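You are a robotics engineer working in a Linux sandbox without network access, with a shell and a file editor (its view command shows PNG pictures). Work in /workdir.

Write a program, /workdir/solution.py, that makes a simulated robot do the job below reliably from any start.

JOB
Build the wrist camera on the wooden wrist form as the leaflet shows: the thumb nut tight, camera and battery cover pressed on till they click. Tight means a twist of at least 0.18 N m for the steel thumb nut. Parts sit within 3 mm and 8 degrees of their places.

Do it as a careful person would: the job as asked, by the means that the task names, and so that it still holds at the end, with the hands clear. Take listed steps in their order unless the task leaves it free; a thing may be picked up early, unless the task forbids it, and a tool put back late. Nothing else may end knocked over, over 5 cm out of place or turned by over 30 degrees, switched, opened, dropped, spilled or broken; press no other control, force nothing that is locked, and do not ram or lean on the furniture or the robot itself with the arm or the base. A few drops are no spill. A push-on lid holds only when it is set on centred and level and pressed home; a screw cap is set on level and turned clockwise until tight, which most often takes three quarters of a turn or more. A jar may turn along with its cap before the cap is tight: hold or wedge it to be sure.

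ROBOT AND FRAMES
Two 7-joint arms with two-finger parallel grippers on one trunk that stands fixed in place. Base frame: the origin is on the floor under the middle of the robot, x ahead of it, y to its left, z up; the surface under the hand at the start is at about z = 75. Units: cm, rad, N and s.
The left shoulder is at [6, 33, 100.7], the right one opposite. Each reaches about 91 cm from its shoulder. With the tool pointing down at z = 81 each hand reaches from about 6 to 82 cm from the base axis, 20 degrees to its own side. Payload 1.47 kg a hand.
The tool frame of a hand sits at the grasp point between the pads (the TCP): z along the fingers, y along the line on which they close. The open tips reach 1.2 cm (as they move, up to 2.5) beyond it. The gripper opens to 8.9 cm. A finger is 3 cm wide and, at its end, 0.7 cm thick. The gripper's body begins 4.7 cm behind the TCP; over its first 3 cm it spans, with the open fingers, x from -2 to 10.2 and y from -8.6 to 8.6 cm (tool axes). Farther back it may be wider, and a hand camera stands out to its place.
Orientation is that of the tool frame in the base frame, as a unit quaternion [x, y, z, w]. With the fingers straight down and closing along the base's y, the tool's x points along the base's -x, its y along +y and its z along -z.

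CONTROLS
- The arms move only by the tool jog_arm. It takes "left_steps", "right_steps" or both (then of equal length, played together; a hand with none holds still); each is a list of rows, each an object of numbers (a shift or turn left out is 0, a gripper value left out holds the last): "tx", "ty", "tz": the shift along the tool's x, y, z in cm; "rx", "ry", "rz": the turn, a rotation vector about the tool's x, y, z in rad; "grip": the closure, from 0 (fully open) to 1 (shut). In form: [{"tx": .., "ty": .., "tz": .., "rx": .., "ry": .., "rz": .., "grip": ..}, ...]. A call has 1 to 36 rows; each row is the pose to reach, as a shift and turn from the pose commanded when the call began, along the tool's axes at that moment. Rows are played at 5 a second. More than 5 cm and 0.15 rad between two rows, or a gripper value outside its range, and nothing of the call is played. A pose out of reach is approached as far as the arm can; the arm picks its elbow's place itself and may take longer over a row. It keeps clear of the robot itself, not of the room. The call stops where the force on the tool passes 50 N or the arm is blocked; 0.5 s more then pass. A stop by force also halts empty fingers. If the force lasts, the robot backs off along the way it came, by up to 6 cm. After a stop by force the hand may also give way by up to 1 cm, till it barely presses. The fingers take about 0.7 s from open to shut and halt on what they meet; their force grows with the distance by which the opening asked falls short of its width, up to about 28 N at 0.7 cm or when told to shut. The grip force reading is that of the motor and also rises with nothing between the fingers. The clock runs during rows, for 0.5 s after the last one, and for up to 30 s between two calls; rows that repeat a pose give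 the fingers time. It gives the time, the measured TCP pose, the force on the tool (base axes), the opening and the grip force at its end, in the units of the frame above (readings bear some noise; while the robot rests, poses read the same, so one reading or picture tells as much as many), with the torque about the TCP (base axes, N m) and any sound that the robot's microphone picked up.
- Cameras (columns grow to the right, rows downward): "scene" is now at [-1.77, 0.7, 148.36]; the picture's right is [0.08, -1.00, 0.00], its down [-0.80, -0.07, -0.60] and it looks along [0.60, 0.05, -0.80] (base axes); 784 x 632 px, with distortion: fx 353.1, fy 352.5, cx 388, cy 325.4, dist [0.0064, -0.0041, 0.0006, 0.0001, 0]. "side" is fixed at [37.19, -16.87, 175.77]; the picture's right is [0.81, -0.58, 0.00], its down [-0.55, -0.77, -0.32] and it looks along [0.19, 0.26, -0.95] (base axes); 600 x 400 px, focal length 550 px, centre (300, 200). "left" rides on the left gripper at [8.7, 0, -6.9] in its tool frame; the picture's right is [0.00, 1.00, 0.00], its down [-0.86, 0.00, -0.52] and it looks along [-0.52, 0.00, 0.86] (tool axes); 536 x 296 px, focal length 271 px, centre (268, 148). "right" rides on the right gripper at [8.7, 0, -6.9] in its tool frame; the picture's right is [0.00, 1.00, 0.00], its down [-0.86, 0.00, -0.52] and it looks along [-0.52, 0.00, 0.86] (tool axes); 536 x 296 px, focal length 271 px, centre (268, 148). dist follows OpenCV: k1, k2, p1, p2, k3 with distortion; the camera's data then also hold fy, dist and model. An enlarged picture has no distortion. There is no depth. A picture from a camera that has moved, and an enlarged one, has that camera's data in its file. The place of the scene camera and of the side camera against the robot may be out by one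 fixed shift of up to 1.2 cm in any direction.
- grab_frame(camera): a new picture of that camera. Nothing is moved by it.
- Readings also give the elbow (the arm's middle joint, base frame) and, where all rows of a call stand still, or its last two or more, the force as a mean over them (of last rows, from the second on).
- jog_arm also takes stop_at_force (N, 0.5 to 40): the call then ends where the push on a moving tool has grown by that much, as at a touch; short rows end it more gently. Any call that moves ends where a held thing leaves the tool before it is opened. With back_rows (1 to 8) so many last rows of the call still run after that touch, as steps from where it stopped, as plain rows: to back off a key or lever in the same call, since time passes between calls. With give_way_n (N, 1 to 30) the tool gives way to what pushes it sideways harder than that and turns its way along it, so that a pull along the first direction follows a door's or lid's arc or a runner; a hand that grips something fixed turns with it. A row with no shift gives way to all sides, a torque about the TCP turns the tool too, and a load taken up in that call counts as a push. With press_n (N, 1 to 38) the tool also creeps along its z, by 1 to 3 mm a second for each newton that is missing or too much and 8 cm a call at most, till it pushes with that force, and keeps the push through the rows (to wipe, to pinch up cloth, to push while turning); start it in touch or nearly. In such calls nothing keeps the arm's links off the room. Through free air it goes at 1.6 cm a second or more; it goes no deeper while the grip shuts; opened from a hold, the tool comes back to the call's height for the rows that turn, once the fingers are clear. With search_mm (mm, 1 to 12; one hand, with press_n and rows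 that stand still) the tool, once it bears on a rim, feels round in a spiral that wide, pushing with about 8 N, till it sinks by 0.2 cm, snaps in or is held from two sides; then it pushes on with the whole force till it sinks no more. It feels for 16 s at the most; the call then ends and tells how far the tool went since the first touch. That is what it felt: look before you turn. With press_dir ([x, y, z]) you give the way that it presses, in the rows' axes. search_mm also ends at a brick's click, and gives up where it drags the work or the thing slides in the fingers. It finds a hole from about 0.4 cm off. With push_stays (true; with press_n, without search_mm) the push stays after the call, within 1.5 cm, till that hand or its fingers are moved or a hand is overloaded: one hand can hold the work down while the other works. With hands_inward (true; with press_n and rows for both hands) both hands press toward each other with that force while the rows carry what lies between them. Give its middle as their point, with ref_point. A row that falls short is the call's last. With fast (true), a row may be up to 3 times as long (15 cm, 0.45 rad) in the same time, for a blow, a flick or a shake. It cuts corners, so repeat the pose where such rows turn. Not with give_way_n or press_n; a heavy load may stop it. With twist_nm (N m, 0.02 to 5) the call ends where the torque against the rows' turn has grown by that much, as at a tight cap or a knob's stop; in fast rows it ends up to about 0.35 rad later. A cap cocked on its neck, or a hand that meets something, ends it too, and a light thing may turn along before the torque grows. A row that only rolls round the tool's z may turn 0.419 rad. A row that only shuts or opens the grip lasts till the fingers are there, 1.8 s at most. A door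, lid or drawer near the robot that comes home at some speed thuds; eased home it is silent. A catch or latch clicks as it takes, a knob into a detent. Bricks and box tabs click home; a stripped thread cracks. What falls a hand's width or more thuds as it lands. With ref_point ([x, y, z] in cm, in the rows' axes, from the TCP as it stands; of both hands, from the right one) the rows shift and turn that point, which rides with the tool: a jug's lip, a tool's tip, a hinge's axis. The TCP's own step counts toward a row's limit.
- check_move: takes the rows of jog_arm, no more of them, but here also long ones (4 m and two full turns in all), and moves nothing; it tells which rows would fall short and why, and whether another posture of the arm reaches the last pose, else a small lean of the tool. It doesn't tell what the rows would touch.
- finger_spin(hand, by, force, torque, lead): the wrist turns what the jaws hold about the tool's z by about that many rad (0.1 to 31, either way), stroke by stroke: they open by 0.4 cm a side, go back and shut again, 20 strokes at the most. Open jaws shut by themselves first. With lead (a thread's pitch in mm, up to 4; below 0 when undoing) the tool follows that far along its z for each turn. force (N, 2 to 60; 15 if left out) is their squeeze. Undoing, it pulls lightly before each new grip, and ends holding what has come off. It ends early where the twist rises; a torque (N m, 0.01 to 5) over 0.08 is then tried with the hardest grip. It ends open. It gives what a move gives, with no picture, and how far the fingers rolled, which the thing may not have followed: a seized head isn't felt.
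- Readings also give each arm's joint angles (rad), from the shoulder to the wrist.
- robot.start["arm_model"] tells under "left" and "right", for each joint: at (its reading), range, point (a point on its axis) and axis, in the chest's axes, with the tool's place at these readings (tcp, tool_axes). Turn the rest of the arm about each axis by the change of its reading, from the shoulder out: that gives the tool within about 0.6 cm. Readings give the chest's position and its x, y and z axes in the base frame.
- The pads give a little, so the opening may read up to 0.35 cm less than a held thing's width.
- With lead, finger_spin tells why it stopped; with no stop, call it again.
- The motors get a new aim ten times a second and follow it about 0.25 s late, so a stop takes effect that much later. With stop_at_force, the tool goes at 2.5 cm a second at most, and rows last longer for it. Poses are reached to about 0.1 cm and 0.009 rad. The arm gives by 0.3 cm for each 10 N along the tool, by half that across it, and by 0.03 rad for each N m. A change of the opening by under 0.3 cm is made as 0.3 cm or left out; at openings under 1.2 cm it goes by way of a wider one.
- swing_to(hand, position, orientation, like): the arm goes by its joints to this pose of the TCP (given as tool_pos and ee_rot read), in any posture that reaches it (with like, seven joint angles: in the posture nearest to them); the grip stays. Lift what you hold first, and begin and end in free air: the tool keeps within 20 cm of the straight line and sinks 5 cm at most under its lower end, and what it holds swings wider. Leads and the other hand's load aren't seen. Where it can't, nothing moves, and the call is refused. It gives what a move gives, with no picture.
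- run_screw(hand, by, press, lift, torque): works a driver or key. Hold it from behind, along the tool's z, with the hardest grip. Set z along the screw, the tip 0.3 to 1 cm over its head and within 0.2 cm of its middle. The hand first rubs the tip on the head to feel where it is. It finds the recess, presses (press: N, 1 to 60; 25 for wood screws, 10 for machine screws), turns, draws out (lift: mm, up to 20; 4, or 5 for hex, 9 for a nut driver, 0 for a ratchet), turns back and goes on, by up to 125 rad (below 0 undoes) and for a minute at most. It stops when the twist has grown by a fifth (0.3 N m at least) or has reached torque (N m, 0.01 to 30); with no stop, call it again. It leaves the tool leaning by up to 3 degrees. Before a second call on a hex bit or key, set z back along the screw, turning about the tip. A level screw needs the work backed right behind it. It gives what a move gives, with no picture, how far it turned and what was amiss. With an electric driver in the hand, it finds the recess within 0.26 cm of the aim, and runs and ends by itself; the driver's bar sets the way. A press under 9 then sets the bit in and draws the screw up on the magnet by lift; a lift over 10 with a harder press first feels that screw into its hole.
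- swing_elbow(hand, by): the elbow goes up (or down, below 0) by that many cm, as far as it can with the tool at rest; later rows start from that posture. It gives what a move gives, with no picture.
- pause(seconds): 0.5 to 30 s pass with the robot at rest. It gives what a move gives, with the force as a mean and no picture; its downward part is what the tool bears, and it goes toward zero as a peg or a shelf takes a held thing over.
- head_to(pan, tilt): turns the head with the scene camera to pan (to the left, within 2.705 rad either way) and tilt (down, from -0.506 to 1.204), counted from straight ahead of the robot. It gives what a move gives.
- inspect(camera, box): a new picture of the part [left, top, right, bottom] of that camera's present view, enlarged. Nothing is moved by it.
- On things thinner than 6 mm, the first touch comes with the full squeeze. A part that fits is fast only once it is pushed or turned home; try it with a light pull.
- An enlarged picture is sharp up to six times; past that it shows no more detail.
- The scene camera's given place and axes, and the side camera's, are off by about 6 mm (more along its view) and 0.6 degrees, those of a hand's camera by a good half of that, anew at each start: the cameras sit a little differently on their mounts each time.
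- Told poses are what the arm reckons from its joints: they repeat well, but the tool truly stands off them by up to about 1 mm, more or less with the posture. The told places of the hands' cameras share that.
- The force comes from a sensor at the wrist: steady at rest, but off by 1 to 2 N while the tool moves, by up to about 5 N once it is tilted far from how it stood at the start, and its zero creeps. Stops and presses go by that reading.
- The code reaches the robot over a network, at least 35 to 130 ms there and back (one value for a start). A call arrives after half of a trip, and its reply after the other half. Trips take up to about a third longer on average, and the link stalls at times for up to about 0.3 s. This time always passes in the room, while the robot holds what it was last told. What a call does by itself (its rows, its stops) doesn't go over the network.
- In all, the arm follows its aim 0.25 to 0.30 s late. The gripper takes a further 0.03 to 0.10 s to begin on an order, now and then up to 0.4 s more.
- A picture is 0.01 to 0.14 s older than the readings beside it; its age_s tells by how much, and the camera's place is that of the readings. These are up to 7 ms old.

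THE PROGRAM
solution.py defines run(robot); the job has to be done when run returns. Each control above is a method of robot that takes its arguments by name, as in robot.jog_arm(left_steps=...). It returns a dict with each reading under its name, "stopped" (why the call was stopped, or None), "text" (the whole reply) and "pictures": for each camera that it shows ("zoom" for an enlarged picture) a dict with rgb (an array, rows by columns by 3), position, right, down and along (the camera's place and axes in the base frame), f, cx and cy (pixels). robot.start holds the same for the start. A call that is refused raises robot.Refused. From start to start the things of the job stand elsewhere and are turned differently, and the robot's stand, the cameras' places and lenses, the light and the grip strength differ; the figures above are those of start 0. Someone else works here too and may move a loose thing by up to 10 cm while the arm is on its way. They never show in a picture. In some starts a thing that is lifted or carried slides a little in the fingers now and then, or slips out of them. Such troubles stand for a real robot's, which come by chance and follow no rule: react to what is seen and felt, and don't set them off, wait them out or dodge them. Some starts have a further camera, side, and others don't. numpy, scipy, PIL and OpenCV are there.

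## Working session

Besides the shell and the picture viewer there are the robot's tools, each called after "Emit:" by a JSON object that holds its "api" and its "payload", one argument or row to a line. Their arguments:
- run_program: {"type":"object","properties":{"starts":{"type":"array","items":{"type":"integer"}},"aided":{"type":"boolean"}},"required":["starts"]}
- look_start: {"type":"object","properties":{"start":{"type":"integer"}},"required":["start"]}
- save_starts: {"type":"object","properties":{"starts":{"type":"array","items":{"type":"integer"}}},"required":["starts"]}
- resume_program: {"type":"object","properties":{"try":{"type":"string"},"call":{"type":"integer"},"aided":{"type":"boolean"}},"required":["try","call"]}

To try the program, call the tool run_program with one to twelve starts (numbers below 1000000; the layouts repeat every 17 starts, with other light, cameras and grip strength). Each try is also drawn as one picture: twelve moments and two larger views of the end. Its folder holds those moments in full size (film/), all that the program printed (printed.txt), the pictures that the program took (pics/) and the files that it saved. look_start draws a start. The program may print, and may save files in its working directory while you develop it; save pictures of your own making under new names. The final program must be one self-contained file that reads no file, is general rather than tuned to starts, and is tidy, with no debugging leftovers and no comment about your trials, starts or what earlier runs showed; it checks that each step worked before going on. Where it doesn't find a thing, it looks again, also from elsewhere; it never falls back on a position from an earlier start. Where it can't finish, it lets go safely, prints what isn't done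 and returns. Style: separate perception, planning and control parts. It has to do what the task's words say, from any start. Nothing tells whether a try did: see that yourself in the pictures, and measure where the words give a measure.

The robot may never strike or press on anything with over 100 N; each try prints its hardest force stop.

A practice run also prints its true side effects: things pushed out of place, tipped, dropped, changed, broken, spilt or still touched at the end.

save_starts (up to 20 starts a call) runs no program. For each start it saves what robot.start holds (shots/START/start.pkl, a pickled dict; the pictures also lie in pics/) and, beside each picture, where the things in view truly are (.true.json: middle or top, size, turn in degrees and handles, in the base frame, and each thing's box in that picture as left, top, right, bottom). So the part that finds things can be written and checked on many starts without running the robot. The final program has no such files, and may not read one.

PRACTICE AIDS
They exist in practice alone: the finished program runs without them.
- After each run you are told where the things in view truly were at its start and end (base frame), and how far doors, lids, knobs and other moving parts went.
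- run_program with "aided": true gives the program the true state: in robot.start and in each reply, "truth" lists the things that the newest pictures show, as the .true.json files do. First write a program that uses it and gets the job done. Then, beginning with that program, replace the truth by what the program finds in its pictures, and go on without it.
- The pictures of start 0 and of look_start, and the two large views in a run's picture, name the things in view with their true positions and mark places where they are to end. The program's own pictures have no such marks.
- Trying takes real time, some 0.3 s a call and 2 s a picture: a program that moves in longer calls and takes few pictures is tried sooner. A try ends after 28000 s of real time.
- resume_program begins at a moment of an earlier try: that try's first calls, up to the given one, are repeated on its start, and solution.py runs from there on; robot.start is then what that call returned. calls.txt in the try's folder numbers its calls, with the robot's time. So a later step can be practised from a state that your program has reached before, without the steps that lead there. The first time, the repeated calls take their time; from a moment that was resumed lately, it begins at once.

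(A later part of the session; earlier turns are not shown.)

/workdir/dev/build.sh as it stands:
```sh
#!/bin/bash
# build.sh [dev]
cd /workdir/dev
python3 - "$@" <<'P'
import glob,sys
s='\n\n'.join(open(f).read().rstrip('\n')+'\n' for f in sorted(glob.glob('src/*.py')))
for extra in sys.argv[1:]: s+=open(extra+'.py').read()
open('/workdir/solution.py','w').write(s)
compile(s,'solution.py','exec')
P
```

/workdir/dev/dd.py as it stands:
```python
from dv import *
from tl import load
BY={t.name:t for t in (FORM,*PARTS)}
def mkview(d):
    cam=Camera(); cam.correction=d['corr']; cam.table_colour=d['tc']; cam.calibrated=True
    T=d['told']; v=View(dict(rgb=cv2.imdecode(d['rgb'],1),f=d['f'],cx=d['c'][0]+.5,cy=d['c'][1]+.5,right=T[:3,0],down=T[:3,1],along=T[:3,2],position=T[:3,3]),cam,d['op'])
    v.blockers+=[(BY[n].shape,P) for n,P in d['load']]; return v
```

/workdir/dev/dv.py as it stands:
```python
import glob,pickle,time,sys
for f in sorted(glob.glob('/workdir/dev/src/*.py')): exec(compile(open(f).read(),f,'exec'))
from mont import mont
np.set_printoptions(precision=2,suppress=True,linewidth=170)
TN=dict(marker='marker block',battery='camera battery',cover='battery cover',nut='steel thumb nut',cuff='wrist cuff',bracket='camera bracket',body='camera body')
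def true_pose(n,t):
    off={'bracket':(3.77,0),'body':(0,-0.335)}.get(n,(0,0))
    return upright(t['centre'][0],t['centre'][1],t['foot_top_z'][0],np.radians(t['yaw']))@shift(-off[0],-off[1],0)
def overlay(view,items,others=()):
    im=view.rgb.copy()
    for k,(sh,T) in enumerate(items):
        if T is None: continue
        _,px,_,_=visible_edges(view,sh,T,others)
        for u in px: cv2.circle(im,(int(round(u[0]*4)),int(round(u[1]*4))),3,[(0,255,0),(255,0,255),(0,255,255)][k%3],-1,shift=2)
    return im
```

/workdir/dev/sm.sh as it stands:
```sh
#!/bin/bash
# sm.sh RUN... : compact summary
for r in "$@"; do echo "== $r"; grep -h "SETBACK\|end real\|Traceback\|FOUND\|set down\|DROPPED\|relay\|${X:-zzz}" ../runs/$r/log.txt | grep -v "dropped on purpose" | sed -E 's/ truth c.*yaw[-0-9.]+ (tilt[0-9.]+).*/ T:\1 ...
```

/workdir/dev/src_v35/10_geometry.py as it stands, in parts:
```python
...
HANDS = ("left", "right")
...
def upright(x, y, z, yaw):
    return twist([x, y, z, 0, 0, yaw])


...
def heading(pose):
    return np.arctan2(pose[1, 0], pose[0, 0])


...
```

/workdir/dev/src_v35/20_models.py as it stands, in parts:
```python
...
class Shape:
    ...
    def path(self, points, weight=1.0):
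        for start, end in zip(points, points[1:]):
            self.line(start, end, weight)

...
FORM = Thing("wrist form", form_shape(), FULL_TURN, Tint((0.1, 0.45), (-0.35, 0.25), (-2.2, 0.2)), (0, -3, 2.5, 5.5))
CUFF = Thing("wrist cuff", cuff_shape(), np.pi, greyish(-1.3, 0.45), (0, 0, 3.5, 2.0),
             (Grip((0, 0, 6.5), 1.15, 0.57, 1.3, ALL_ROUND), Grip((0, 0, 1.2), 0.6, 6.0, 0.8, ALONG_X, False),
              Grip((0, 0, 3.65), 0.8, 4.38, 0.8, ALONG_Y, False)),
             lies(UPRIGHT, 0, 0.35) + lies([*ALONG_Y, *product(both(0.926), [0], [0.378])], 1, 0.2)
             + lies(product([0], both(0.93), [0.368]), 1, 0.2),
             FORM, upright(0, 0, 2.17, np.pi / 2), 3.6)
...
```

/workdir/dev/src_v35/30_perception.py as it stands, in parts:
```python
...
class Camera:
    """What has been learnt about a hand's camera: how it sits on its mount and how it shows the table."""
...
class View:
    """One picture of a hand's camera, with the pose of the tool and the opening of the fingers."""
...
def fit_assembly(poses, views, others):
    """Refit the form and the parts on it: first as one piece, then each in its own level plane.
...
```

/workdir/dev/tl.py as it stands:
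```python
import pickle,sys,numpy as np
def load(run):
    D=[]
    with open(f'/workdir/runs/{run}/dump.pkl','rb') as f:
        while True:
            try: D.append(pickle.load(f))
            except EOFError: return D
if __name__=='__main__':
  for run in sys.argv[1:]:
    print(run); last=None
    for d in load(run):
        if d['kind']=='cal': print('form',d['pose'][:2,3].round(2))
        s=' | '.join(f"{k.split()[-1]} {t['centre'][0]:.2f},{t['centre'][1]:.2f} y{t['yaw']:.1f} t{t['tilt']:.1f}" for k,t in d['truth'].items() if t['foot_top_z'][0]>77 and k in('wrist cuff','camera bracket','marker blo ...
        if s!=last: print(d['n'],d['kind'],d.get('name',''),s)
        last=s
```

Emit:
{"api": "run_program", "payload": {
  "starts": [100,101,102,103,104,105,106,107,108,109]
}}

```text
start 100: the program ran to its end; ended at 1135 s after 774 calls; force stops 0; side effects: none; picture: runs/036_start100/film.png
truly, at the start (base frame, cm): wrist cuff middle [44.2, -4.8, 79.4], turned -109.0 degrees; camera bracket middle [65.2, 27.1, 75.8], turned -5.0 degrees; marker block middle [60.6, 15.9, 76.6], turned 161.0 degrees; camera battery middle [74.7, -25.2, 76.3], turned -28.0 degrees; steel thumb nut middle [45.5, 17.7, 75.7], turned 76.0 degrees; camera body middle [68.7, -6.3, 76.7], turned -166.0 degrees; battery cover middle [59.7, -19.4, 75.8], turned -171.0 degrees; charging box lid middle [62.5, -39.5, 76.7], turned 0.0 degrees
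truly, at the end (base frame, cm): wrist cuff middle [58.5, 2.0, 81.6], turned 89.0 degrees; camera bracket middle [58.4, -1.7, 82.0], turned -91.0 degrees; marker block middle [58.4, 2.0, 83.3], turned 89.0 degrees; camera battery middle [58.3, -5.2, 84.6], turned -91.0 degrees; steel thumb nut middle [58.5, 2.0, 85.6], turned -162.0 degrees; camera body middle [58.0, -5.2, 83.4], turned -91.0 degrees; battery cover middle [58.3, -5.2, 85.7], turned -91.0 degrees; drive card middle [40.0, 57.3, 77.1], turned 0.0 degrees; cooler fan middle [28.5, 60.0, 75.6], turned -100.0 degrees; memory stick middle [40.0, 60.9, 77.4], turned -90.0 degrees; card holder middle [40.0, 63.5, 76.0], turned -90.0 degrees; black thumb nut middle [50.0, 58.5, 75.7], turned 90.0 degrees; heat sink middle [28.5, 70.0, 76.0], turned -84.0 degrees; charging box lid middle [62.5, -39.5, 76.7], turned 0.0 degrees
Setback: the wrist cuff will not go down onto its seat.
Setback: the work on the form does not look as expected.
Setback: the camera body slipped out of the fingers.
Setback: the battery is not quite where it was taken to be.
Setback: the battery slipped out of the fingers.
Setback: the battery slipped out of the fingers.
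Setback: the battery cover is not quite where it was taken to be.
The wrist camera is built.

start 101: the program ran to its end; ended at 682 s after 499 calls; force stops 0; side effects: none; picture: runs/036_start101/film.png
truly, at the start (base frame, cm): wrist cuff middle [73.8, -2.6, 79.4], turned 126.0 degrees; camera bracket middle [62.3, 23.0, 75.8], turned 178.0 degrees; marker block middle [48.0, 7.1, 76.6], turned 139.0 degrees; camera battery middle [40.7, -33.4, 76.3], turned -28.0 degrees; steel thumb nut middle [72.8, -10.1, 75.7], turned -158.0 degrees; camera body middle [62.6, -21.9, 76.7], turned 21.0 degrees; battery cover middle [53.3, -22.9, 75.8], turned -127.0 degrees; drive card middle [45.0, 52.3, 77.1], turned 0.0 degrees; charging box lid middle [67.5, -44.5, 76.7], turned 0.0 degrees
truly, at the end (base frame, cm): wrist cuff middle [63.5, -3.0, 81.6], turned 91.0 degrees; camera bracket middle [63.4, -6.8, 82.0], turned -91.0 degrees; marker block middle [63.5, -3.0, 83.3], turned -91.0 degrees; camera battery middle [63.3, -10.2, 84.6], turned 89.0 degrees; steel thumb nut middle [63.5, -3.0, 85.6], turned -96.0 degrees; camera body middle [63.0, -10.2, 83.4], turned -92.0 degrees; battery cover middle [63.3, -10.2, 85.7], turned 88.0 degrees; cooler fan middle [33.5, 55.0, 75.6], turned -100.0 degrees; drive card middle [45.0, 52.3, 77.1], turned 0.0 degrees; memory stick middle [45.0, 55.9, 77.4], turned -90.0 degrees; card holder middle [45.0, 58.5, 76.0], turned -90.0 degrees; heat sink middle [33.5, 65.0, 76.0], turned -84.0 degrees; black thumb nut middle [55.0, 53.5, 75.7], turned 90.0 degrees; black thumb nut middle [60.5, 53.5, 75.7], turned 90.0 degrees
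The wrist camera is built.

start 102: the program ran to its end; ended at 856 s after 569 calls; force stops 0; side effects: none; picture: runs/036_start102/film.png
truly, at the start (base frame, cm): wrist cuff middle [48.8, 1.7, 79.4], turned -91.0 degrees; camera bracket middle [43.7, 13.5, 75.8], turned 172.0 degrees; marker block middle [53.6, 31.6, 76.6], turned 98.0 degrees; camera battery middle [48.0, -6.8, 76.3], turned -105.0 degrees; steel thumb nut middle [69.3, -9.6, 75.7], turned -105.0 degrees; camera body middle [65.1, 14.1, 76.7], turned 159.0 degrees; battery cover middle [65.5, -28.0, 75.8], turned 135.0 degrees
truly, at the end (base frame, cm): wrist cuff middle [58.4, 2.0, 81.6], turned -90.0 degrees; camera bracket middle [58.5, -1.8, 82.0], turned -90.0 degrees; marker block middle [58.5, 2.0, 83.3], turned 90.0 degrees; camera battery middle [58.5, -5.3, 84.6], turned 90.0 degrees; steel thumb nut middle [58.4, 2.0, 85.6], turned 115.0 degrees; camera body middle [58.2, -5.3, 83.4], turned -90.0 degrees; battery cover middle [58.5, -5.3, 85.7], turned -90.0 degrees; drive card middle [40.0, 57.3, 77.1], turned 0.0 degrees; cooler fan middle [28.5, 60.0, 75.6], turned -100.0 degrees; memory stick middle [40.0, 60.9, 77.4], turned -90.0 degrees; card holder middle [40.0, 63.5, 76.0], turned -90.0 degrees; black thumb nut middle [50.0, 58.5, 75.7], turned 90.0 degrees; heat sink middle [28.5, 70.0, 76.0], turned -84.0 degrees; charging box lid middle [62.5, -39.5, 76.7], turned 0.0 degrees
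Setback: the thumb nut slipped out of the fingers.
Setback: the thumb nut slipped out of the fingers.
Setback: the battery cover slipped out of the fingers.
The wrist camera is built.

start 103: the program ran to its end; ended at 592 s after 446 calls; force stops 0; side effects: none; picture: runs/036_start103/film.png
truly, at the start (base frame, cm): wrist cuff middle [40.0, 14.6, 79.4], turned -58.0 degrees; camera bracket middle [67.2, 31.0, 75.8], turned -96.0 degrees; marker block middle [50.3, 29.0, 76.6], turned -104.0 degrees; camera battery middle [65.0, 9.4, 76.3], turned 51.0 degrees; steel thumb nut middle [61.4, -15.5, 75.7], turned 74.0 degrees; camera body middle [39.9, -18.2, 76.7], turned -122.0 degrees; battery cover middle [50.8, -11.9, 75.8], turned -140.0 degrees; charging box lid middle [62.5, -39.5, 76.7], turned 0.0 degrees
truly, at the end (base frame, cm): wrist cuff middle [58.5, 2.0, 81.6], turned 91.0 degrees; camera bracket middle [58.5, -1.8, 82.0], turned -91.0 degrees; marker block middle [58.5, 2.0, 83.3], turned -90.0 degrees; camera battery middle [58.4, -5.3, 84.6], turned 89.0 degrees; steel thumb nut middle [58.5, 2.0, 85.6], turned -100.0 degrees; camera body middle [58.1, -5.2, 83.4], turned -91.0 degrees; battery cover middle [58.4, -5.2, 85.7], turned 90.0 degrees; drive card middle [40.0, 57.3, 77.1], turned 0.0 degrees; cooler fan middle [28.5, 60.0, 75.6], turned -100.0 degrees; memory stick middle [40.0, 60.9, 77.4], turned -90.0 degrees; card holder middle [40.0, 63.5, 76.0], turned -90.0 degrees; black thumb nut middle [50.0, 58.5, 75.7], turned 90.0 degrees; heat sink middle [28.5, 70.0, 76.0], turned -84.0 degrees; charging box lid middle [62.5, -39.5, 76.7], turned 0.0 degrees
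The wrist camera is built.

start 104: the program ran to its end; ended at 682 s after 507 calls; force stops 0; side effects: none; picture: runs/036_start104/film.png
truly, at the start (base frame, cm): wrist cuff middle [69.2, 22.0, 79.4], turned -29.0 degrees; camera bracket middle [74.5, 7.0, 75.8], turned -81.0 degrees; marker block middle [70.2, 37.4, 76.6], turned -148.0 degrees; camera battery middle [48.3, 19.7, 76.3], turned -65.0 degrees; steel thumb nut middle [51.3, -11.0, 75.7], turned -169.0 degrees; camera body middle [61.4, -8.4, 76.7], turned -118.0 degrees; battery cover middle [63.9, -23.9, 75.8], turned -44.0 degrees; charging box lid middle [67.5, -34.5, 76.7], turned 0.0 degrees
truly, at the end (base frame, cm): wrist cuff middle [63.5, 7.0, 81.6], turned -89.0 degrees; camera bracket middle [63.5, 3.3, 82.0], turned -90.0 degrees; marker block middle [63.5, 7.0, 83.3], turned -90.0 degrees; camera battery middle [63.5, -0.1, 84.6], turned -90.0 degrees; steel thumb nut middle [63.5, 7.0, 85.6], turned -134.0 degrees; camera body middle [63.1, -0.2, 83.4], turned -90.0 degrees; battery cover middle [63.5, -0.2, 85.7], turned 90.0 degrees; drive card middle [45.0, 62.3, 77.1], turned 0.0 degrees; cooler fan middle [33.5, 65.0, 75.6], turned -100.0 degrees; memory stick middle [45.0, 65.9, 77.4], turned -90.0 degrees; card holder middle [45.0, 68.5, 76.0], turned -90.0 degrees
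Setback: the camera bracket no longer lies where it did.
The wrist camera is built.

start 105: the program ran to its end; ended at 628 s after 465 calls; force stops 0; side effects: none; picture: runs/036_start105/film.png
truly, at the start (base frame, cm): wrist cuff middle [71.9, 6.1, 79.4], turned -178.0 degrees; camera bracket middle [77.5, 22.8, 75.8], turned 39.0 degrees; marker block middle [65.2, 21.5, 76.6], turned -171.0 degrees; camera battery middle [51.3, -14.7, 76.3], turned 160.0 degrees; steel thumb nut middle [55.3, -4.0, 75.7], turned -117.0 degrees; camera body middle [75.9, -11.7, 76.7], turned -108.0 degrees; battery cover middle [70.7, -24.6, 75.8], turned -146.0 degrees; drive card middle [45.0, 52.3, 77.1], turned 0.0 degrees
truly, at the end (base frame, cm): wrist cuff middle [63.4, -3.0, 81.6], turned 90.0 degrees; camera bracket middle [63.5, -6.8, 82.0], turned -90.0 degrees; marker block middle [63.4, -3.0, 83.3], turned 90.0 degrees; camera battery middle [63.5, -10.2, 84.6], turned -91.0 degrees; steel thumb nut middle [63.4, -3.0, 85.6], turned 159.0 degrees; camera body middle [63.1, -10.2, 83.4], turned -90.0 degrees; battery cover middle [63.5, -10.2, 85.7], turned 89.0 degrees; cooler fan middle [33.5, 55.0, 75.6], turned -100.0 degrees; drive card middle [45.0, 52.3, 77.1], turned 0.0 degrees; memory stick middle [45.0, 55.9, 77.4], turned -90.0 degrees; card holder middle [45.0, 58.5, 76.0], turned -90.0 degrees; heat sink middle [33.5, 65.0, 76.0], turned -84.0 degrees; black thumb nut middle [55.0, 53.5, 75.7], turned 90.0 degrees; black thumb nut middle [60.5, 53.5, 75.7], turned 90.0 degrees
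The wrist camera is built.

start 106: the program ran to its end; ended at 846 s after 594 calls; force stops 0; side effects: none; picture: runs/036_start106/film.png
truly, at the start (base frame, cm): wrist cuff middle [51.1, -0.5, 79.4], turned -153.0 degrees; camera bracket middle [68.8, 13.7, 75.8], turned -91.0 degrees; marker block middle [59.1, 11.7, 76.6], turned -50.0 degrees; camera battery middle [44.1, -28.7, 76.3], turned -122.0 degrees; steel thumb nut middle [66.0, -32.1, 75.7], turned -49.0 degrees; camera body middle [63.0, 1.2, 76.7], turned 138.0 degrees; battery cover middle [43.9, -15.4, 75.8], turned -81.0 degrees; memory stick middle [45.0, 50.9, 77.4], turned -90.0 degrees; drive card middle [45.0, 47.3, 77.1], turned 0.0 degrees; heat sink middle [33.5, 60.0, 76.0], turned -84.0 degrees; card holder middle [45.0, 53.5, 76.0], turned -90.0 degrees; cooler fan middle [33.5, 50.0, 75.6], turned -100.0 degrees; black thumb nut middle [55.0, 48.5, 75.7], turned 90.0 degrees; main board middle [36.5, 75.0, 77.5], turned -90.0 degrees; black thumb nut middle [60.5, 48.5, 75.7], turned 90.0 degrees; computer chassis middle [53.5, 75.0, 79.3], turned -90.0 degrees
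truly, at the end (base frame, cm): wrist cuff middle [63.4, -8.0, 81.6], turned -90.0 degrees; camera bracket middle [63.5, -11.8, 82.0], turned -89.0 degrees; marker block middle [63.5, -8.0, 83.3], turned -89.0 degrees; camera battery middle [63.5, -15.3, 84.6], turned 90.0 degrees; steel thumb nut middle [63.4, -8.0, 85.6], turned -107.0 degrees; camera body middle [63.2, -15.2, 83.4], turned -90.0 degrees; battery cover middle [63.5, -15.2, 85.7], turned 90.0 degrees; cooler fan middle [33.5, 50.0, 75.6], turned -100.0 degrees; drive card middle [45.0, 47.3, 77.1], turned 0.0 degrees; memory stick middle [45.0, 50.9, 77.4], turned -90.0 degrees; card holder middle [45.0, 53.5, 76.0], turned -90.0 degrees; heat sink middle [33.5, 60.0, 76.0], turned -84.0 degrees; black thumb nut middle [55.0, 48.5, 75.7], turned 90.0 degrees; black thumb nut middle [60.5, 48.5, 75.7], turned 90.0 degrees
Setback: the wrist cuff does not sit on its seat.
Setback: the wrist cuff slipped out of the fingers.
The wrist camera is built.

start 107: the program ran to its end; ended at 728 s after 519 calls; force stops 0; side effects: none; picture: runs/036_start107/film.png
truly, at the start (base frame, cm): wrist cuff middle [59.2, 27.0, 79.4], turned -73.0 degrees; camera bracket middle [49.1, 14.8, 75.8], turned -137.0 degrees; marker block middle [74.4, 35.1, 76.6], turned 129.0 degrees; camera battery middle [61.6, 19.0, 76.3], turned 100.0 degrees; steel thumb nut middle [47.6, 2.6, 75.7], turned 28.0 degrees; camera body middle [49.7, -22.5, 76.7], turned 168.0 degrees; battery cover middle [59.5, -22.9, 75.8], turned 13.0 degrees; charging box lid middle [67.5, -34.5, 76.7], turned 0.0 degrees; leaflet middle [85.0, -2.4, 88.3], turned -106.0 degrees
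truly, at the end (base frame, cm): wrist cuff middle [63.5, 7.0, 81.6], turned -89.0 degrees; camera bracket middle [63.4, 3.3, 82.0], turned -91.0 degrees; marker block middle [63.5, 7.0, 83.3], turned 89.0 degrees; camera battery middle [63.4, -0.1, 84.6], turned -91.0 degrees; steel thumb nut middle [63.5, 7.0, 85.6], turned 35.0 degrees; camera body middle [63.0, -0.2, 83.4], turned -91.0 degrees; battery cover middle [63.4, -0.2, 85.7], turned 89.0 degrees; drive card middle [45.0, 62.3, 77.1], turned 0.0 degrees; cooler fan middle [33.5, 65.0, 75.6], turned -100.0 degrees; memory stick middle [45.0, 65.9, 77.4], turned -90.0 degrees; card holder middle [45.0, 68.5, 76.0], turned -90.0 degrees
Setback: the camera body slipped out of the fingers.
The wrist camera is built.

start 108: the program ran to its end; ended at 777 s after 558 calls; force stops 0; side effects: none; picture: runs/036_start108/film.png
truly, at the start (base frame, cm): wrist cuff middle [71.5, -20.9, 79.4], turned 141.0 degrees; camera bracket middle [43.0, 4.7, 75.8], turned -129.0 degrees; marker block middle [49.2, 15.8, 76.6], turned -179.0 degrees; camera battery middle [52.1, -28.7, 76.3], turned -92.0 degrees; steel thumb nut middle [71.9, -31.6, 75.7], turned 101.0 degrees; camera body middle [48.1, -8.5, 76.7], turned 83.0 degrees; battery cover middle [56.8, -17.4, 75.8], turned -58.0 degrees; charging box lid middle [62.5, -44.5, 76.7], turned 0.0 degrees
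truly, at the end (base frame, cm): wrist cuff middle [58.4, -3.0, 81.6], turned 90.0 degrees; camera bracket middle [58.4, -6.8, 82.0], turned -91.0 degrees; marker block middle [58.3, -3.0, 83.3], turned 89.0 degrees; camera battery middle [58.3, -10.2, 84.6], turned 90.0 degrees; steel thumb nut middle [58.4, -3.0, 85.6], turned -131.0 degrees; camera body middle [58.0, -10.2, 83.4], turned -91.0 degrees; battery cover middle [58.4, -10.2, 85.7], turned -91.0 degrees; drive card middle [40.0, 52.3, 77.1], turned 0.0 degrees; cooler fan middle [28.5, 55.0, 75.6], turned -100.0 degrees; memory stick middle [40.0, 55.9, 77.4], turned -90.0 degrees; card holder middle [40.0, 58.5, 76.0], turned -90.0 degrees; black thumb nut middle [50.0, 53.5, 75.7], turned 90.0 degrees; heat sink middle [28.5, 65.0, 76.0], turned -84.0 degrees; black thumb nut middle [55.5, 53.5, 75.7], turned 90.0 degrees; charging box lid middle [62.5, -44.5, 76.7], turned 0.0 degrees
Setback: the battery slipped out of the fingers.
Setback: the battery cover slipped out of the fingers.
The wrist camera is built.

start 109: the program ran to its end; ended at 769 s after 492 calls; force stops 0; side effects: none; picture: runs/036_start109/film.png
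truly, at the start (base frame, cm): wrist cuff middle [52.0, -1.2, 79.4], turned -90.0 degrees; camera bracket middle [55.4, 13.1, 75.8], turned 160.0 degrees; marker block middle [66.1, 21.4, 76.6], turned 177.0 degrees; camera battery middle [59.4, -16.8, 76.3], turned -141.0 degrees; steel thumb nut middle [57.9, -1.2, 75.7], turned -30.0 degrees; camera body middle [75.5, 13.2, 76.7], turned -1.0 degrees; battery cover middle [58.7, -24.4, 75.8], turned 122.0 degrees; memory stick middle [50.0, 60.9, 77.4], turned -90.0 degrees; heat sink middle [38.5, 70.0, 76.0], turned -84.0 degrees; card holder middle [50.0, 63.5, 76.0], turned -90.0 degrees; drive card middle [50.0, 57.3, 77.1], turned 0.0 degrees; cooler fan middle [38.5, 60.0, 75.6], turned -100.0 degrees; black thumb nut middle [60.0, 58.5, 75.7], turned 90.0 degrees; main board middle [41.5, 85.0, 77.5], turned -90.0 degrees; computer chassis middle [58.5, 85.0, 79.3], turned -90.0 degrees; black thumb nut middle [65.5, 58.5, 75.7], turned 90.0 degrees
truly, at the end (base frame, cm): wrist cuff middle [68.5, 2.0, 81.6], turned -89.0 degrees; camera bracket middle [68.5, -1.8, 82.0], turned -91.0 degrees; marker block middle [68.5, 2.0, 83.3], turned -91.0 degrees; camera battery middle [68.5, -5.1, 84.6], turned 89.0 degrees; steel thumb nut middle [68.5, 2.0, 85.6], turned -55.0 degrees; camera body middle [68.1, -5.2, 83.4], turned -91.0 degrees; battery cover middle [68.4, -5.2, 85.7], turned 89.0 degrees; cooler fan middle [38.5, 60.0, 75.6], turned -100.0 degrees; drive card middle [50.0, 57.3, 77.1], turned 0.0 degrees; memory stick middle [50.0, 60.9, 77.4], turned -90.0 degrees; card holder middle [50.0, 63.5, 76.0], turned -90.0 degrees; heat sink middle [38.5, 70.0, 76.0], turned -84.0 degrees
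Setback: the camera body no longer lies where it did.
The wrist camera is built.
```

View /workdir/runs/036_start100/film.png

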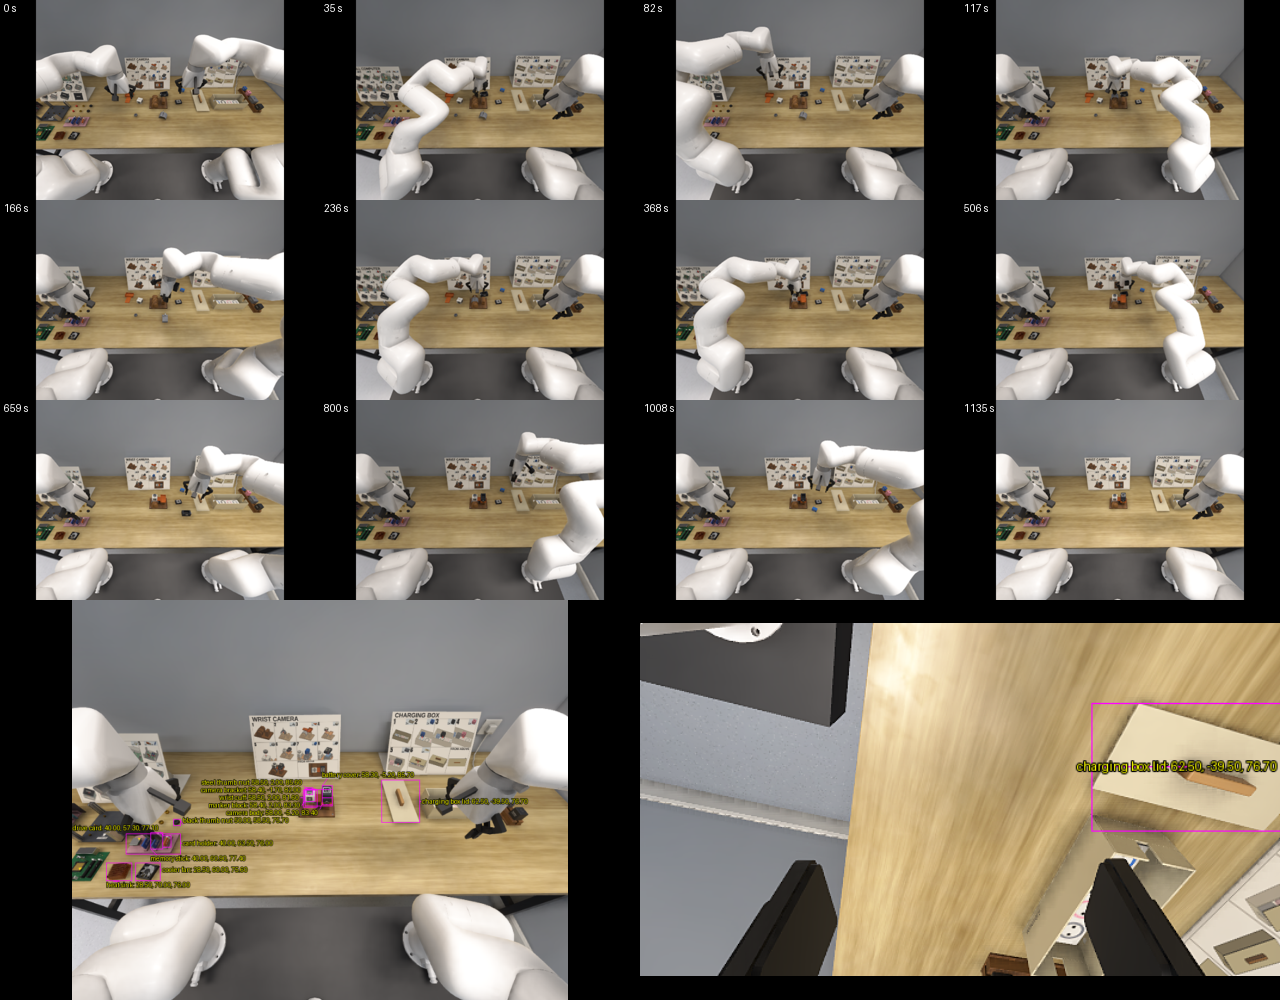

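```bash
cd /workdir/runs; cp ../solution.py ../dev/sol_036.py; ls 036_start100 036_start100/pics | head -20; ls 036_start100/pics | wc -l; cat 036_start100/printed.txt; awk '{printf "%s:%s ", $1, substr($4,1,4)}' 036_start100/calls.txt | cut -c500-1900
```

```text
036_start100:
calls.txt
film
film.png
pics
printed.txt
solution.py

036_start100/pics:
000_left.json
000_left.png
000_right.json
000_right.png
000_scene.json
000_scene.png
000_side.json
000_side.png
006_left.json
006_left.png
011_right.json
560
Setback: the wrist cuff will not go down onto its seat.
Setback: the work on the form does not look as expected.
Setback: the camera body slipped out of the fingers.
Setback: the battery is not quite where it was taken to be.
Setback: the battery slipped out of the fingers.
Setback: the battery slipped out of the fingers.
Setback: the battery cover is not quite where it was taken to be.
The wrist camera is built.
nsp 65:insp 66:swin 67:jog_ 68:grab 69:insp 70:insp 71:insp 72:insp 73:insp 74:insp 75:insp 76:insp 77:swin 78:swin 79:jog_ 80:grab 81:swin 82:jog_ 83:grab 84:swin 85:jog_ 86:insp 87:jog_ 88:insp 89:jog_ 90:insp 91:jog_ 92:swin 93:jog_ 94:insp 95:jog_ 96:insp 97:jog_ 98:jog_ 99:insp 100:grab 101:jog_ 102:jog_ 103:insp 104:jog_ 105:insp 106:jog_ 107:insp 108:jog_ 109:jog_ 110:insp 111:jog_ 112:insp 113:jog_ 114:insp 115:jog_ 116:insp 117:jog_ 118:insp 119:jog_ 120:insp 121:jog_ 122:insp 123:jog_ 124:insp 125:jog_ 126:insp 127:jog_ 128:insp 129:jog_ 130:insp 131:jog_ 132:insp 133:jog_ 134:insp 135:jog_ 136:insp 137:jog_ 138:insp 139:jog_ 140:insp 141:jog_ 142:insp 143:jog_ 144:insp 145:jog_ 146:insp 147:jog_ 148:jog_ 149:jog_ 150:swin 151:jog_ 152:insp 153:jog_ 154:insp 155:jog_ 156:insp 157:jog_ 158:swin 159:jog_ 160:insp 161:jog_ 162:insp 163:jog_ 164:jog_ 165:insp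 166:grab 167:jog_ 168:jog_ 169:insp 170:jog_ 171:insp 172:jog_ 173:insp 174:jog_ 175:insp 176:jog_ 177:insp 178:jog_ 179:jog_ 180:insp 181:jog_ 182:jog_ 183:jog_ 184:insp 185:jog_ 186:insp 187:jog_ 188:swin 189:swin 190:jog_ 191:insp 192:jog_ 193:insp 194:jog_ 195:insp 196:jog_ 197:swin 198:jog_ 199:insp 200:jog_ 201:insp 202:jog_ 203:insp 204:jog_ 205:swin 206:jog_ 207:insp 208:jog_ 209:insp 210:jog_ 211:jog_ 212:insp 213:grab 214:jog_ 215:jog_ 216:insp 217:jog_ 218:insp 219:jog_ 220:insp 221:jog_ 222:jog_ 223:jog_ 2
```

```bash
cd /workdir/dev; cat > pm2.py <<'E'
import sys,glob,cv2,numpy as np
run=sys.argv[1]; ims=[]
for n in sys.argv[2:]:
    f=glob.glob(f'/workdir/runs/{run}/pics/{int(n):03d}_*.png')[0]; im=cv2.resize(cv2.imread(f),(428,236)); cv2.putText(im,n,(4,16),0,.6,(0,255,255),2); ims.append(im)
while len(ims)%3: ims.append(np.zeros_like(ims[0]))
cv2.imwrite('/workdir/pics/m1.png',np.vstack([np.hstack(ims[i:i+3]) for i in range(0,len(ims),3)]))
E
python3 pm2.py 036_start100 99 107 110 138 177 180 184 191 193
```

```text
Traceback (most recent call last):
  File "/workdir/dev/pm2.py", line 4, in <module>
    f=glob.glob(f'/workdir/runs/{run}/pics/{int(n):03d}_*.png')[0]; im=cv2.resize(cv2.imread(f),(428,236)); cv2.putText(im,n,(4,16),0,.6,(0,255,255),2); ims.append(im)
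      ~~~~~~~~~~~~~~~~~~~~~~~~~~~~~~~~~~~~~~~~~~~~~~~~~~~~~~~~~^^^
IndexError: list index out of range
```

View /workdir/pics/m1.png

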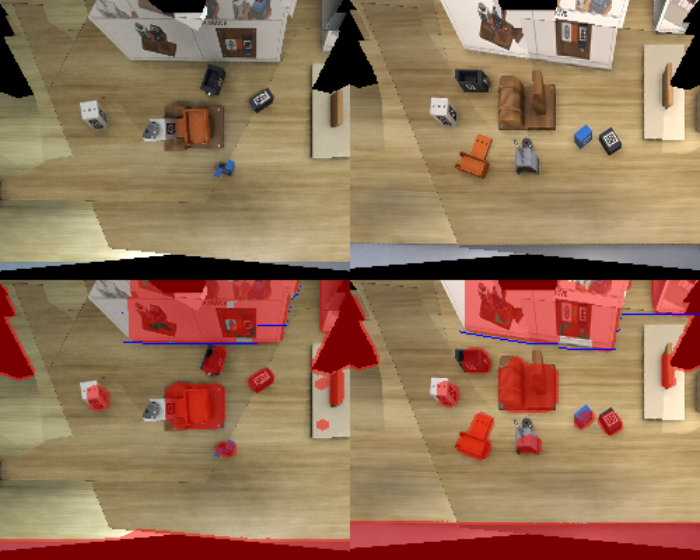

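```bash
cd /workdir/dev; ls ../runs/036_start100/pics | grep png | sed -n 30,95p | tr '\n' ' '
```

```text
069_zoom.png 070_zoom.png 071_zoom.png 072_zoom.png 073_zoom.png 074_zoom.png 075_zoom.png 077_zoom.png 078_zoom.png 079_zoom.png 082_left.png 083_zoom.png 084_zoom.png 085_zoom.png 086_zoom.png 087_zoom.png 088_zoom.png 089_zoom.png 091_zoom.png 095_right.png 099_right.png 102_zoom.png 105_zoom.png 107_zoom.png 112_zoom.png 114_zoom.png 118_zoom.png 119_right.png 122_zoom.png 125_zoom.png 127_zoom.png 131_zoom.png 133_zoom.png 135_zoom.png 137_zoom.png 140_zoom.png 142_zoom.png 144_zoom.png 146_zoom.png 149_zoom.png 151_zoom.png 153_zoom.png 155_zoom.png 158_zoom.png 160_zoom.png 162_zoom.png 164_zoom.png 166_zoom.png 169_zoom.png 171_zoom.png 178_zoom.png 180_zoom.png 182_zoom.png 187_zoom.png 189_zoom.png 192_zoom.png 193_right.png 197_zoom.png 199_zoom.png 201_zoom.png 204_zoom.png 206_zoom.png 209_zoom.png 214_zoom.png 216_zoom.png 222_zoom.png 
```

```bash
cd /workdir/dev; cat > pm2.py <<'E'
import sys,glob,cv2,numpy as np,os
run=sys.argv[1]; ims=[]
calls=[l.split() for l in open(f'/workdir/runs/{run}/calls.txt') if l[0].isdigit()]
pc=[int(c[0]) for c in calls if c[3] in('inspect','grab_frame')]
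fs=sorted(f for f in glob.glob(f'/workdir/runs/{run}/pics/*.png') if not os.path.basename(f).startswith('000'))
fs.sort(key=lambda f:int(os.path.basename(f).split('_')[0]))
assert len(fs)==len(pc),(len(fs),len(pc))
for n in sys.argv[2:]:
    im=cv2.resize(cv2.imread(fs[pc.index(int(n))]),(428,236)); cv2.putText(im,n,(4,16),0,.6,(0,255,255),2); ims.append(im)
while len(ims)%3: ims.append(np.zeros_like(ims[0]))
cv2.imwrite('/workdir/pics/m1.png',np.vstack([np.hstack(ims[i:i+3]) for i in range(0,len(ims),3)]))
E
python3 pm2.py 036_start100 99 107 110 138 177 180 184 191 193
```

```text
(no output)
```

View /workdir/pics/m1.png

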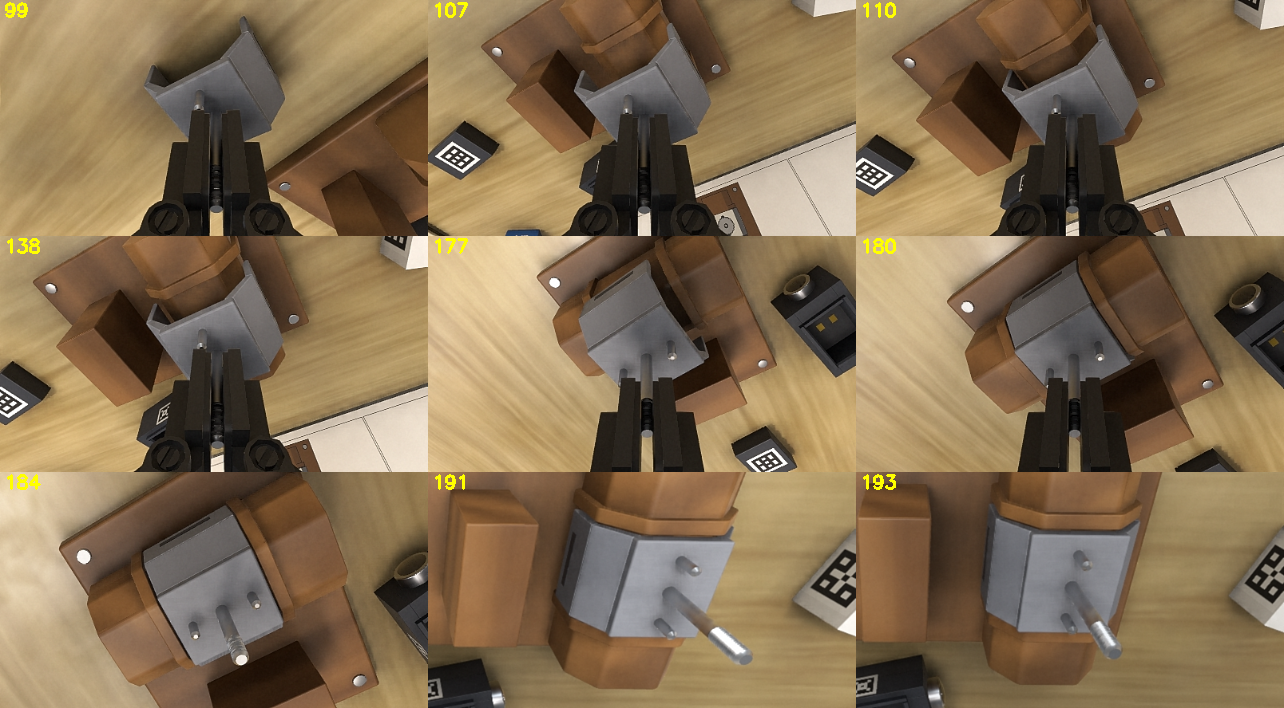

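```bash
cd /workdir/dev; ./build.sh trace
```

```text
(no output)
```

Emit:
{"api": "run_program", "payload": {
  "starts": [100,106],
  "aided": true
}}

```text
start 100: the program ran to its end; ended at 805 s after 586 calls; force stops 0; side effects: none; picture: runs/037_start100/film.png
truly, at the start (base frame, cm): wrist cuff middle [44.2, -4.8, 79.4], turned -109.0 degrees; camera bracket middle [65.2, 27.1, 75.8], turned -5.0 degrees; marker block middle [60.6, 15.9, 76.6], turned 161.0 degrees; camera battery middle [74.7, -25.2, 76.3], turned -28.0 degrees; steel thumb nut middle [45.5, 17.7, 75.7], turned 76.0 degrees; camera body middle [68.7, -6.3, 76.7], turned -166.0 degrees; battery cover middle [59.7, -19.4, 75.8], turned -171.0 degrees; charging box lid middle [62.5, -39.5, 76.7], turned 0.0 degrees
truly, at the end (base frame, cm): wrist cuff middle [58.4, 2.0, 81.6], turned -90.0 degrees; camera bracket middle [58.4, -1.8, 82.0], turned -91.0 degrees; marker block middle [58.4, 2.1, 83.3], turned 89.0 degrees; camera battery middle [58.3, -5.2, 84.6], turned 89.0 degrees; steel thumb nut middle [58.4, 2.0, 85.6], turned -118.0 degrees; camera body middle [58.0, -5.2, 83.4], turned -91.0 degrees; battery cover middle [58.3, -5.2, 85.7], turned 88.0 degrees; drive card middle [40.0, 57.3, 77.1], turned 0.0 degrees; cooler fan middle [28.5, 60.0, 75.6], turned -100.0 degrees; memory stick middle [40.0, 60.9, 77.4], turned -90.0 degrees; card holder middle [40.0, 63.5, 76.0], turned -90.0 degrees; black thumb nut middle [50.0, 58.5, 75.7], turned 90.0 degrees; heat sink middle [28.5, 70.0, 76.0], turned -84.0 degrees; charging box lid middle [62.5, -39.5, 76.7], turned 0.0 degrees
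Setback: the camera bracket slipped out of the fingers.
Setback: the thumb nut slipped out of the fingers.
Setback: the thumb nut no longer lies where it did.
The wrist camera is built.

start 106: the program ran to its end; ended at 620 s after 461 calls; force stops 0; side effects: none; picture: runs/037_start106/film.png
truly, at the start (base frame, cm): wrist cuff middle [51.1, -0.5, 79.4], turned -153.0 degrees; camera bracket middle [68.8, 13.7, 75.8], turned -91.0 degrees; marker block middle [59.1, 11.7, 76.6], turned -50.0 degrees; camera battery middle [44.1, -28.7, 76.3], turned -122.0 degrees; steel thumb nut middle [66.0, -32.1, 75.7], turned -49.0 degrees; camera body middle [63.0, 1.2, 76.7], turned 138.0 degrees; battery cover middle [43.9, -15.4, 75.8], turned -81.0 degrees; memory stick middle [45.0, 50.9, 77.4], turned -90.0 degrees; drive card middle [45.0, 47.3, 77.1], turned 0.0 degrees; heat sink middle [33.5, 60.0, 76.0], turned -84.0 degrees; card holder middle [45.0, 53.5, 76.0], turned -90.0 degrees; cooler fan middle [33.5, 50.0, 75.6], turned -100.0 degrees; black thumb nut middle [55.0, 48.5, 75.7], turned 90.0 degrees; main board middle [36.5, 75.0, 77.5], turned -90.0 degrees; black thumb nut middle [60.5, 48.5, 75.7], turned 90.0 degrees; computer chassis middle [53.5, 75.0, 79.3], turned -90.0 degrees
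truly, at the end (base frame, cm): wrist cuff middle [63.5, -8.0, 81.6], turned 89.0 degrees; camera bracket middle [63.5, -11.8, 82.0], turned -90.0 degrees; marker block middle [63.5, -8.0, 83.3], turned -90.0 degrees; camera battery middle [63.5, -15.2, 84.6], turned -90.0 degrees; steel thumb nut middle [63.5, -8.0, 85.6], turned -75.0 degrees; camera body middle [63.2, -15.2, 83.4], turned -90.0 degrees; battery cover middle [63.5, -15.2, 85.7], turned -90.0 degrees; cooler fan middle [33.5, 50.0, 75.6], turned -100.0 degrees; drive card middle [45.0, 47.3, 77.1], turned 0.0 degrees; memory stick middle [45.0, 50.9, 77.4], turned -90.0 degrees; card holder middle [45.0, 53.5, 76.0], turned -90.0 degrees; heat sink middle [33.5, 60.0, 76.0], turned -84.0 degrees; black thumb nut middle [55.0, 48.5, 75.7], turned 90.0 degrees; black thumb nut middle [60.5, 48.5, 75.7], turned 90.0 degrees
The wrist camera is built.
```

```bash
cd /workdir/dev; for s in 100 106; do ./sm.sh 037_start$s; grep -h "calibrate\|assembly\|misfit\|insert height" ../runs/037_start$s/log.txt | head -12 | cut -c1-200; done
```

```text
== 037_start100
138 !! the bracket slipped;165 FOUND bracket (63,0,80 t12) T13;165 PICK bracket right 0 relay (38,0,75 t0) lean -0 > 2;183 set down bracket (38,-0,75 t0) T0;275 !! the nut slipped;300 FOUND nut (45,17,75 t0) T0;313 !! the nut no longer lies where it did;336 FOUND nut (39,15,75 t0) T0;586 end real 581 cuff T:tilt0
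[  29   35.0] calibrate (58.54,1.86,74.98 yaw-0.2 tilt0.0) sup 0.80 [ 0.393  0.042 -0.283  0.002  0.003 -0.004]
[  42   60.5] calibrate (58.51,2.00,75.02 yaw0.4 tilt0.0) sup 0.80 [-0.084  0.035  0.315 -0.006  0.006 -0.001]
[  89   98.2] assembly ov[0, 1, 2] (58.59,2.03,75.01 yaw0.4 tilt0.0) 0.69 
[ 109  125.5] insert height 0.01  truth c[58.6, 2.1, 81.6] yaw-90.0 tilt0 z[77.2, 86.0]
[ 115  130.7] assembly ov[10, 11] (58.62,2.05,75.16 yaw0.3 tilt0.0) 0.64 cuff [0.02  0.044] 90.0 s0.76/1.1
[ 115  130.7] misfit cuff [0.148 0.008]
[ 124  142.0] assembly ov[13, 14, 15] (58.54,1.85,75.00 yaw-0.3 tilt0.0) 0.73 cuff [0.056 0.039] 90.0 s0.79/1.7
[ 165  201.6] misfit bracket [6.592 0.441]
[ 192  266.0] assembly ov[31, 32, 33] (58.51,1.83,75.00 yaw-0.3 tilt0.0) 0.56 cuff [-0.076 -0.044] 90.2 s0.75/1.7
[ 213  298.8] insert height -0.01  truth c[58.6, -1.8, 82.0] yaw-89.0 tilt0 z[81.2, 82.9]
[ 219  303.6] assembly ov[41, 42] (58.59,1.85,74.94 yaw0.0 tilt0.0) 0.58 cuff [-0.068 -0.048] 89.9 s0.64/0.6 | bracket [-0.016 -0.075] -89.9 s0.65/1.2
[ 219  303.6] misfit bracket [0.232 0.029]
== 037_start106
133 PICK bracket left 0 relay (44,18,75 t0) lean -0 > 0;153 set down bracket (44,18,75 t0) T0;461 end real 423 cuff T:tilt0
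[  25   39.7] calibrate (63.56,-8.13,75.00 yaw0.3 tilt0.0) sup 0.80 [ 0.155  0.11   0.056  0.005  0.    -0.003]
[  38   65.7] calibrate (63.50,-7.95,75.02 yaw0.4 tilt0.0) sup 0.72 [-0.198  0.03   0.411 -0.012  0.01  -0.001]
[ 106  110.8] assembly ov[0, 1, 2] (63.55,-7.95,75.03 yaw0.5 tilt0.0) 0.63 
[ 127  154.2] insert height 0.05  truth c[63.6, -8.0, 81.6] yaw90.0 tilt0 z[77.2, 86.0]
[ 133  160.9] assembly ov[10, 11] (63.58,-7.95,75.04 yaw0.6 tilt0.0) 0.69 cuff [ 0.043 -0.039] 89.7 s0.76/1.1
[ 133  160.9] misfit cuff [0.098 0.008]
[ 162  211.1] assembly ov[19, 20, 21] (63.47,-7.97,75.01 yaw0.4 tilt0.0) 0.76 cuff [ 0.07  -0.018] 89.8 s0.81/1.7
[ 183  248.9] insert height 0.0  truth c[63.6, -11.9, 82.0] yaw-91.0 tilt0 z[81.2, 82.9]
[ 189  254.0] assembly ov[29, 30] (63.43,-7.97,74.92 yaw0.5 tilt0.0) 0.64 cuff [ 0.072 -0.005] 89.8 s0.67/0.6 | bracket [ 0.15  -0.053] -90.4 s0.73/1.2
[ 189  254.0] misfit bracket [0.078 0.003]
[ 197  262.2] assembly ov[32, 33, 34] (63.55,-7.97,75.00 yaw0.6 tilt0.0) 0.76 cuff [ 0.072 -0.006] 90.1 s0.77/1.1 | bracket [ 0.139 -0.074] -90.5 s0.79/0.8
[ 218  294.7] insert height 0.01  truth c[63.7, -8.0, 83.3] yaw-90.0 tilt0 z[81.7, 84.9]
```

```bash
cd /workdir/dev; cat > rp.py <<'E'
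from dd import *
import json,os
def pics(run):
    calls=[l.split() for l in open(f'/workdir/runs/{run}/calls.txt') if l[0].isdigit()]
    pc=[int(c[0]) for c in calls if c[3] in('inspect','grab_frame')]
    fs=sorted((f for f in glob.glob(f'/workdir/runs/{run}/pics/*.png') if not os.path.basename(f).startswith('000')),key=lambda f:int(os.path.basename(f).split('_')[0]))
    return dict(zip(pc,fs))
def cams(run):
    out={}
    for h,d in zip(HANDS,[d for d in load(run) if d['kind']=='cal']):
        c=Camera(); c.correction=d['views'][0]['corr']; c.table_colour=d['views'][0]['tc']; c.calibrated=True; out[h]=c
    return out
def vw(f,cam,op):
    j=json.load(open(f[:-3]+'json')); j['rgb']=cv2.imread(f)[...,::-1].copy(); return View(j,cam,op)
E
cat ../runs/036_start100/pics/112_zoom.json | head -c 600; echo; cat > r1.py <<'E'
from rp import *
P=pics('036_start100'); C=cams('037_start100')
def ps(T): return f"({T[0,3]:.2f},{T[1,3]:.2f},{T[2,3]:.2f} yaw{np.degrees(heading(T)):.1f})"
poses={FORM:upright(58.51,2.0,75.02,0.007)}
for ns,h in (((86,88,90),'right'),((152,154,156),'left'),((152,154,156),'right'),((184,187),'left'),((184,187),'right'),((191,193,195),'left'),((191,193,195),'right'),((199,201,203),'left')):
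    ns=[n for n in ns if n in P]
    if ns[0]>160: poses[CUFF]=poses[FORM]@CUFF.seat
    fits,s=fit_assembly(poses,[vw(P[n],C[h],8.88) for n in ns],[]); print(ns,h,ps(fits[FORM].pose),round(s,2))
E
python3 r1.py;  awk '{printf "%s:%s ", $1, substr($4,1,4)}' ../runs/036_start106/calls.txt | cut -c900-1700
```

```text
{"position": [38.29, 1.39, 97.98], "right": [0.7716, 0.6361, -0.0036], "down": [0.5462, -0.6597, 0.5162], "along": [0.326, -0.4004, -0.8564], "f": 526.7, "cx": 268.0, "cy": 229.6, "age_s": 0.129}
[86, 88, 90] right (58.63,2.07,75.09 yaw0.4) 0.56
[152, 154, 156] left (58.52,2.11,75.23 yaw0.5) 0.38
[152, 154, 156] right (58.53,2.02,75.02 yaw0.5) 0.72
[184] left (58.53,2.10,75.14 yaw0.5) 0.43
[184] right (58.57,2.00,75.02 yaw0.4) 0.85
[191, 193, 195] left (58.50,1.85,74.96 yaw-0.3) 0.52
[191, 193, 195] right (58.59,1.95,75.01 yaw0.3) 0.23
[199, 201, 203] left (58.54,1.85,75.01 yaw-0.2) 0.74
 113:insp 114:insp 115:insp 116:insp 117:swin 118:jog_ 119:insp 120:jog_ 121:insp 122:jog_ 123:insp 124:jog_ 125:swin 126:jog_ 127:insp 128:jog_ 129:insp 130:jog_ 131:jog_ 132:insp 133:grab 134:jog_ 135:jog_ 136:jog_ 137:insp 138:jog_ 139:insp 140:jog_ 141:insp 142:jog_ 143:jog_ 144:jog_ 145:insp 146:jog_ 147:jog_ 148:jog_ 149:insp 150:jog_ 151:insp 152:jog_ 153:swin 154:jog_ 155:grab 156:jog_ 157:grab 158:jog_ 159:grab 160:jog_ 161:grab 162:jog_ 163:grab 164:jog_ 165:swin 166:swin 167:jog_ 168:insp 169:jog_ 170:insp 171:jog_ 172:insp 173:jog_ 174:insp 175:jog_ 176:insp 177:jog_ 178:swin 179:swin 180:jog_ 181:insp 182:jog_ 183:insp 184:jog_ 185:jog_ 186:insp 187:grab 188:jog_ 189:jog_ 190:insp 191:jog_ 192:insp 193:jog_ 194:jog_ 195:jog_ 196:jog_ 197:swin 198:swin 199:jog_ 200:grab 201:jog_
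```

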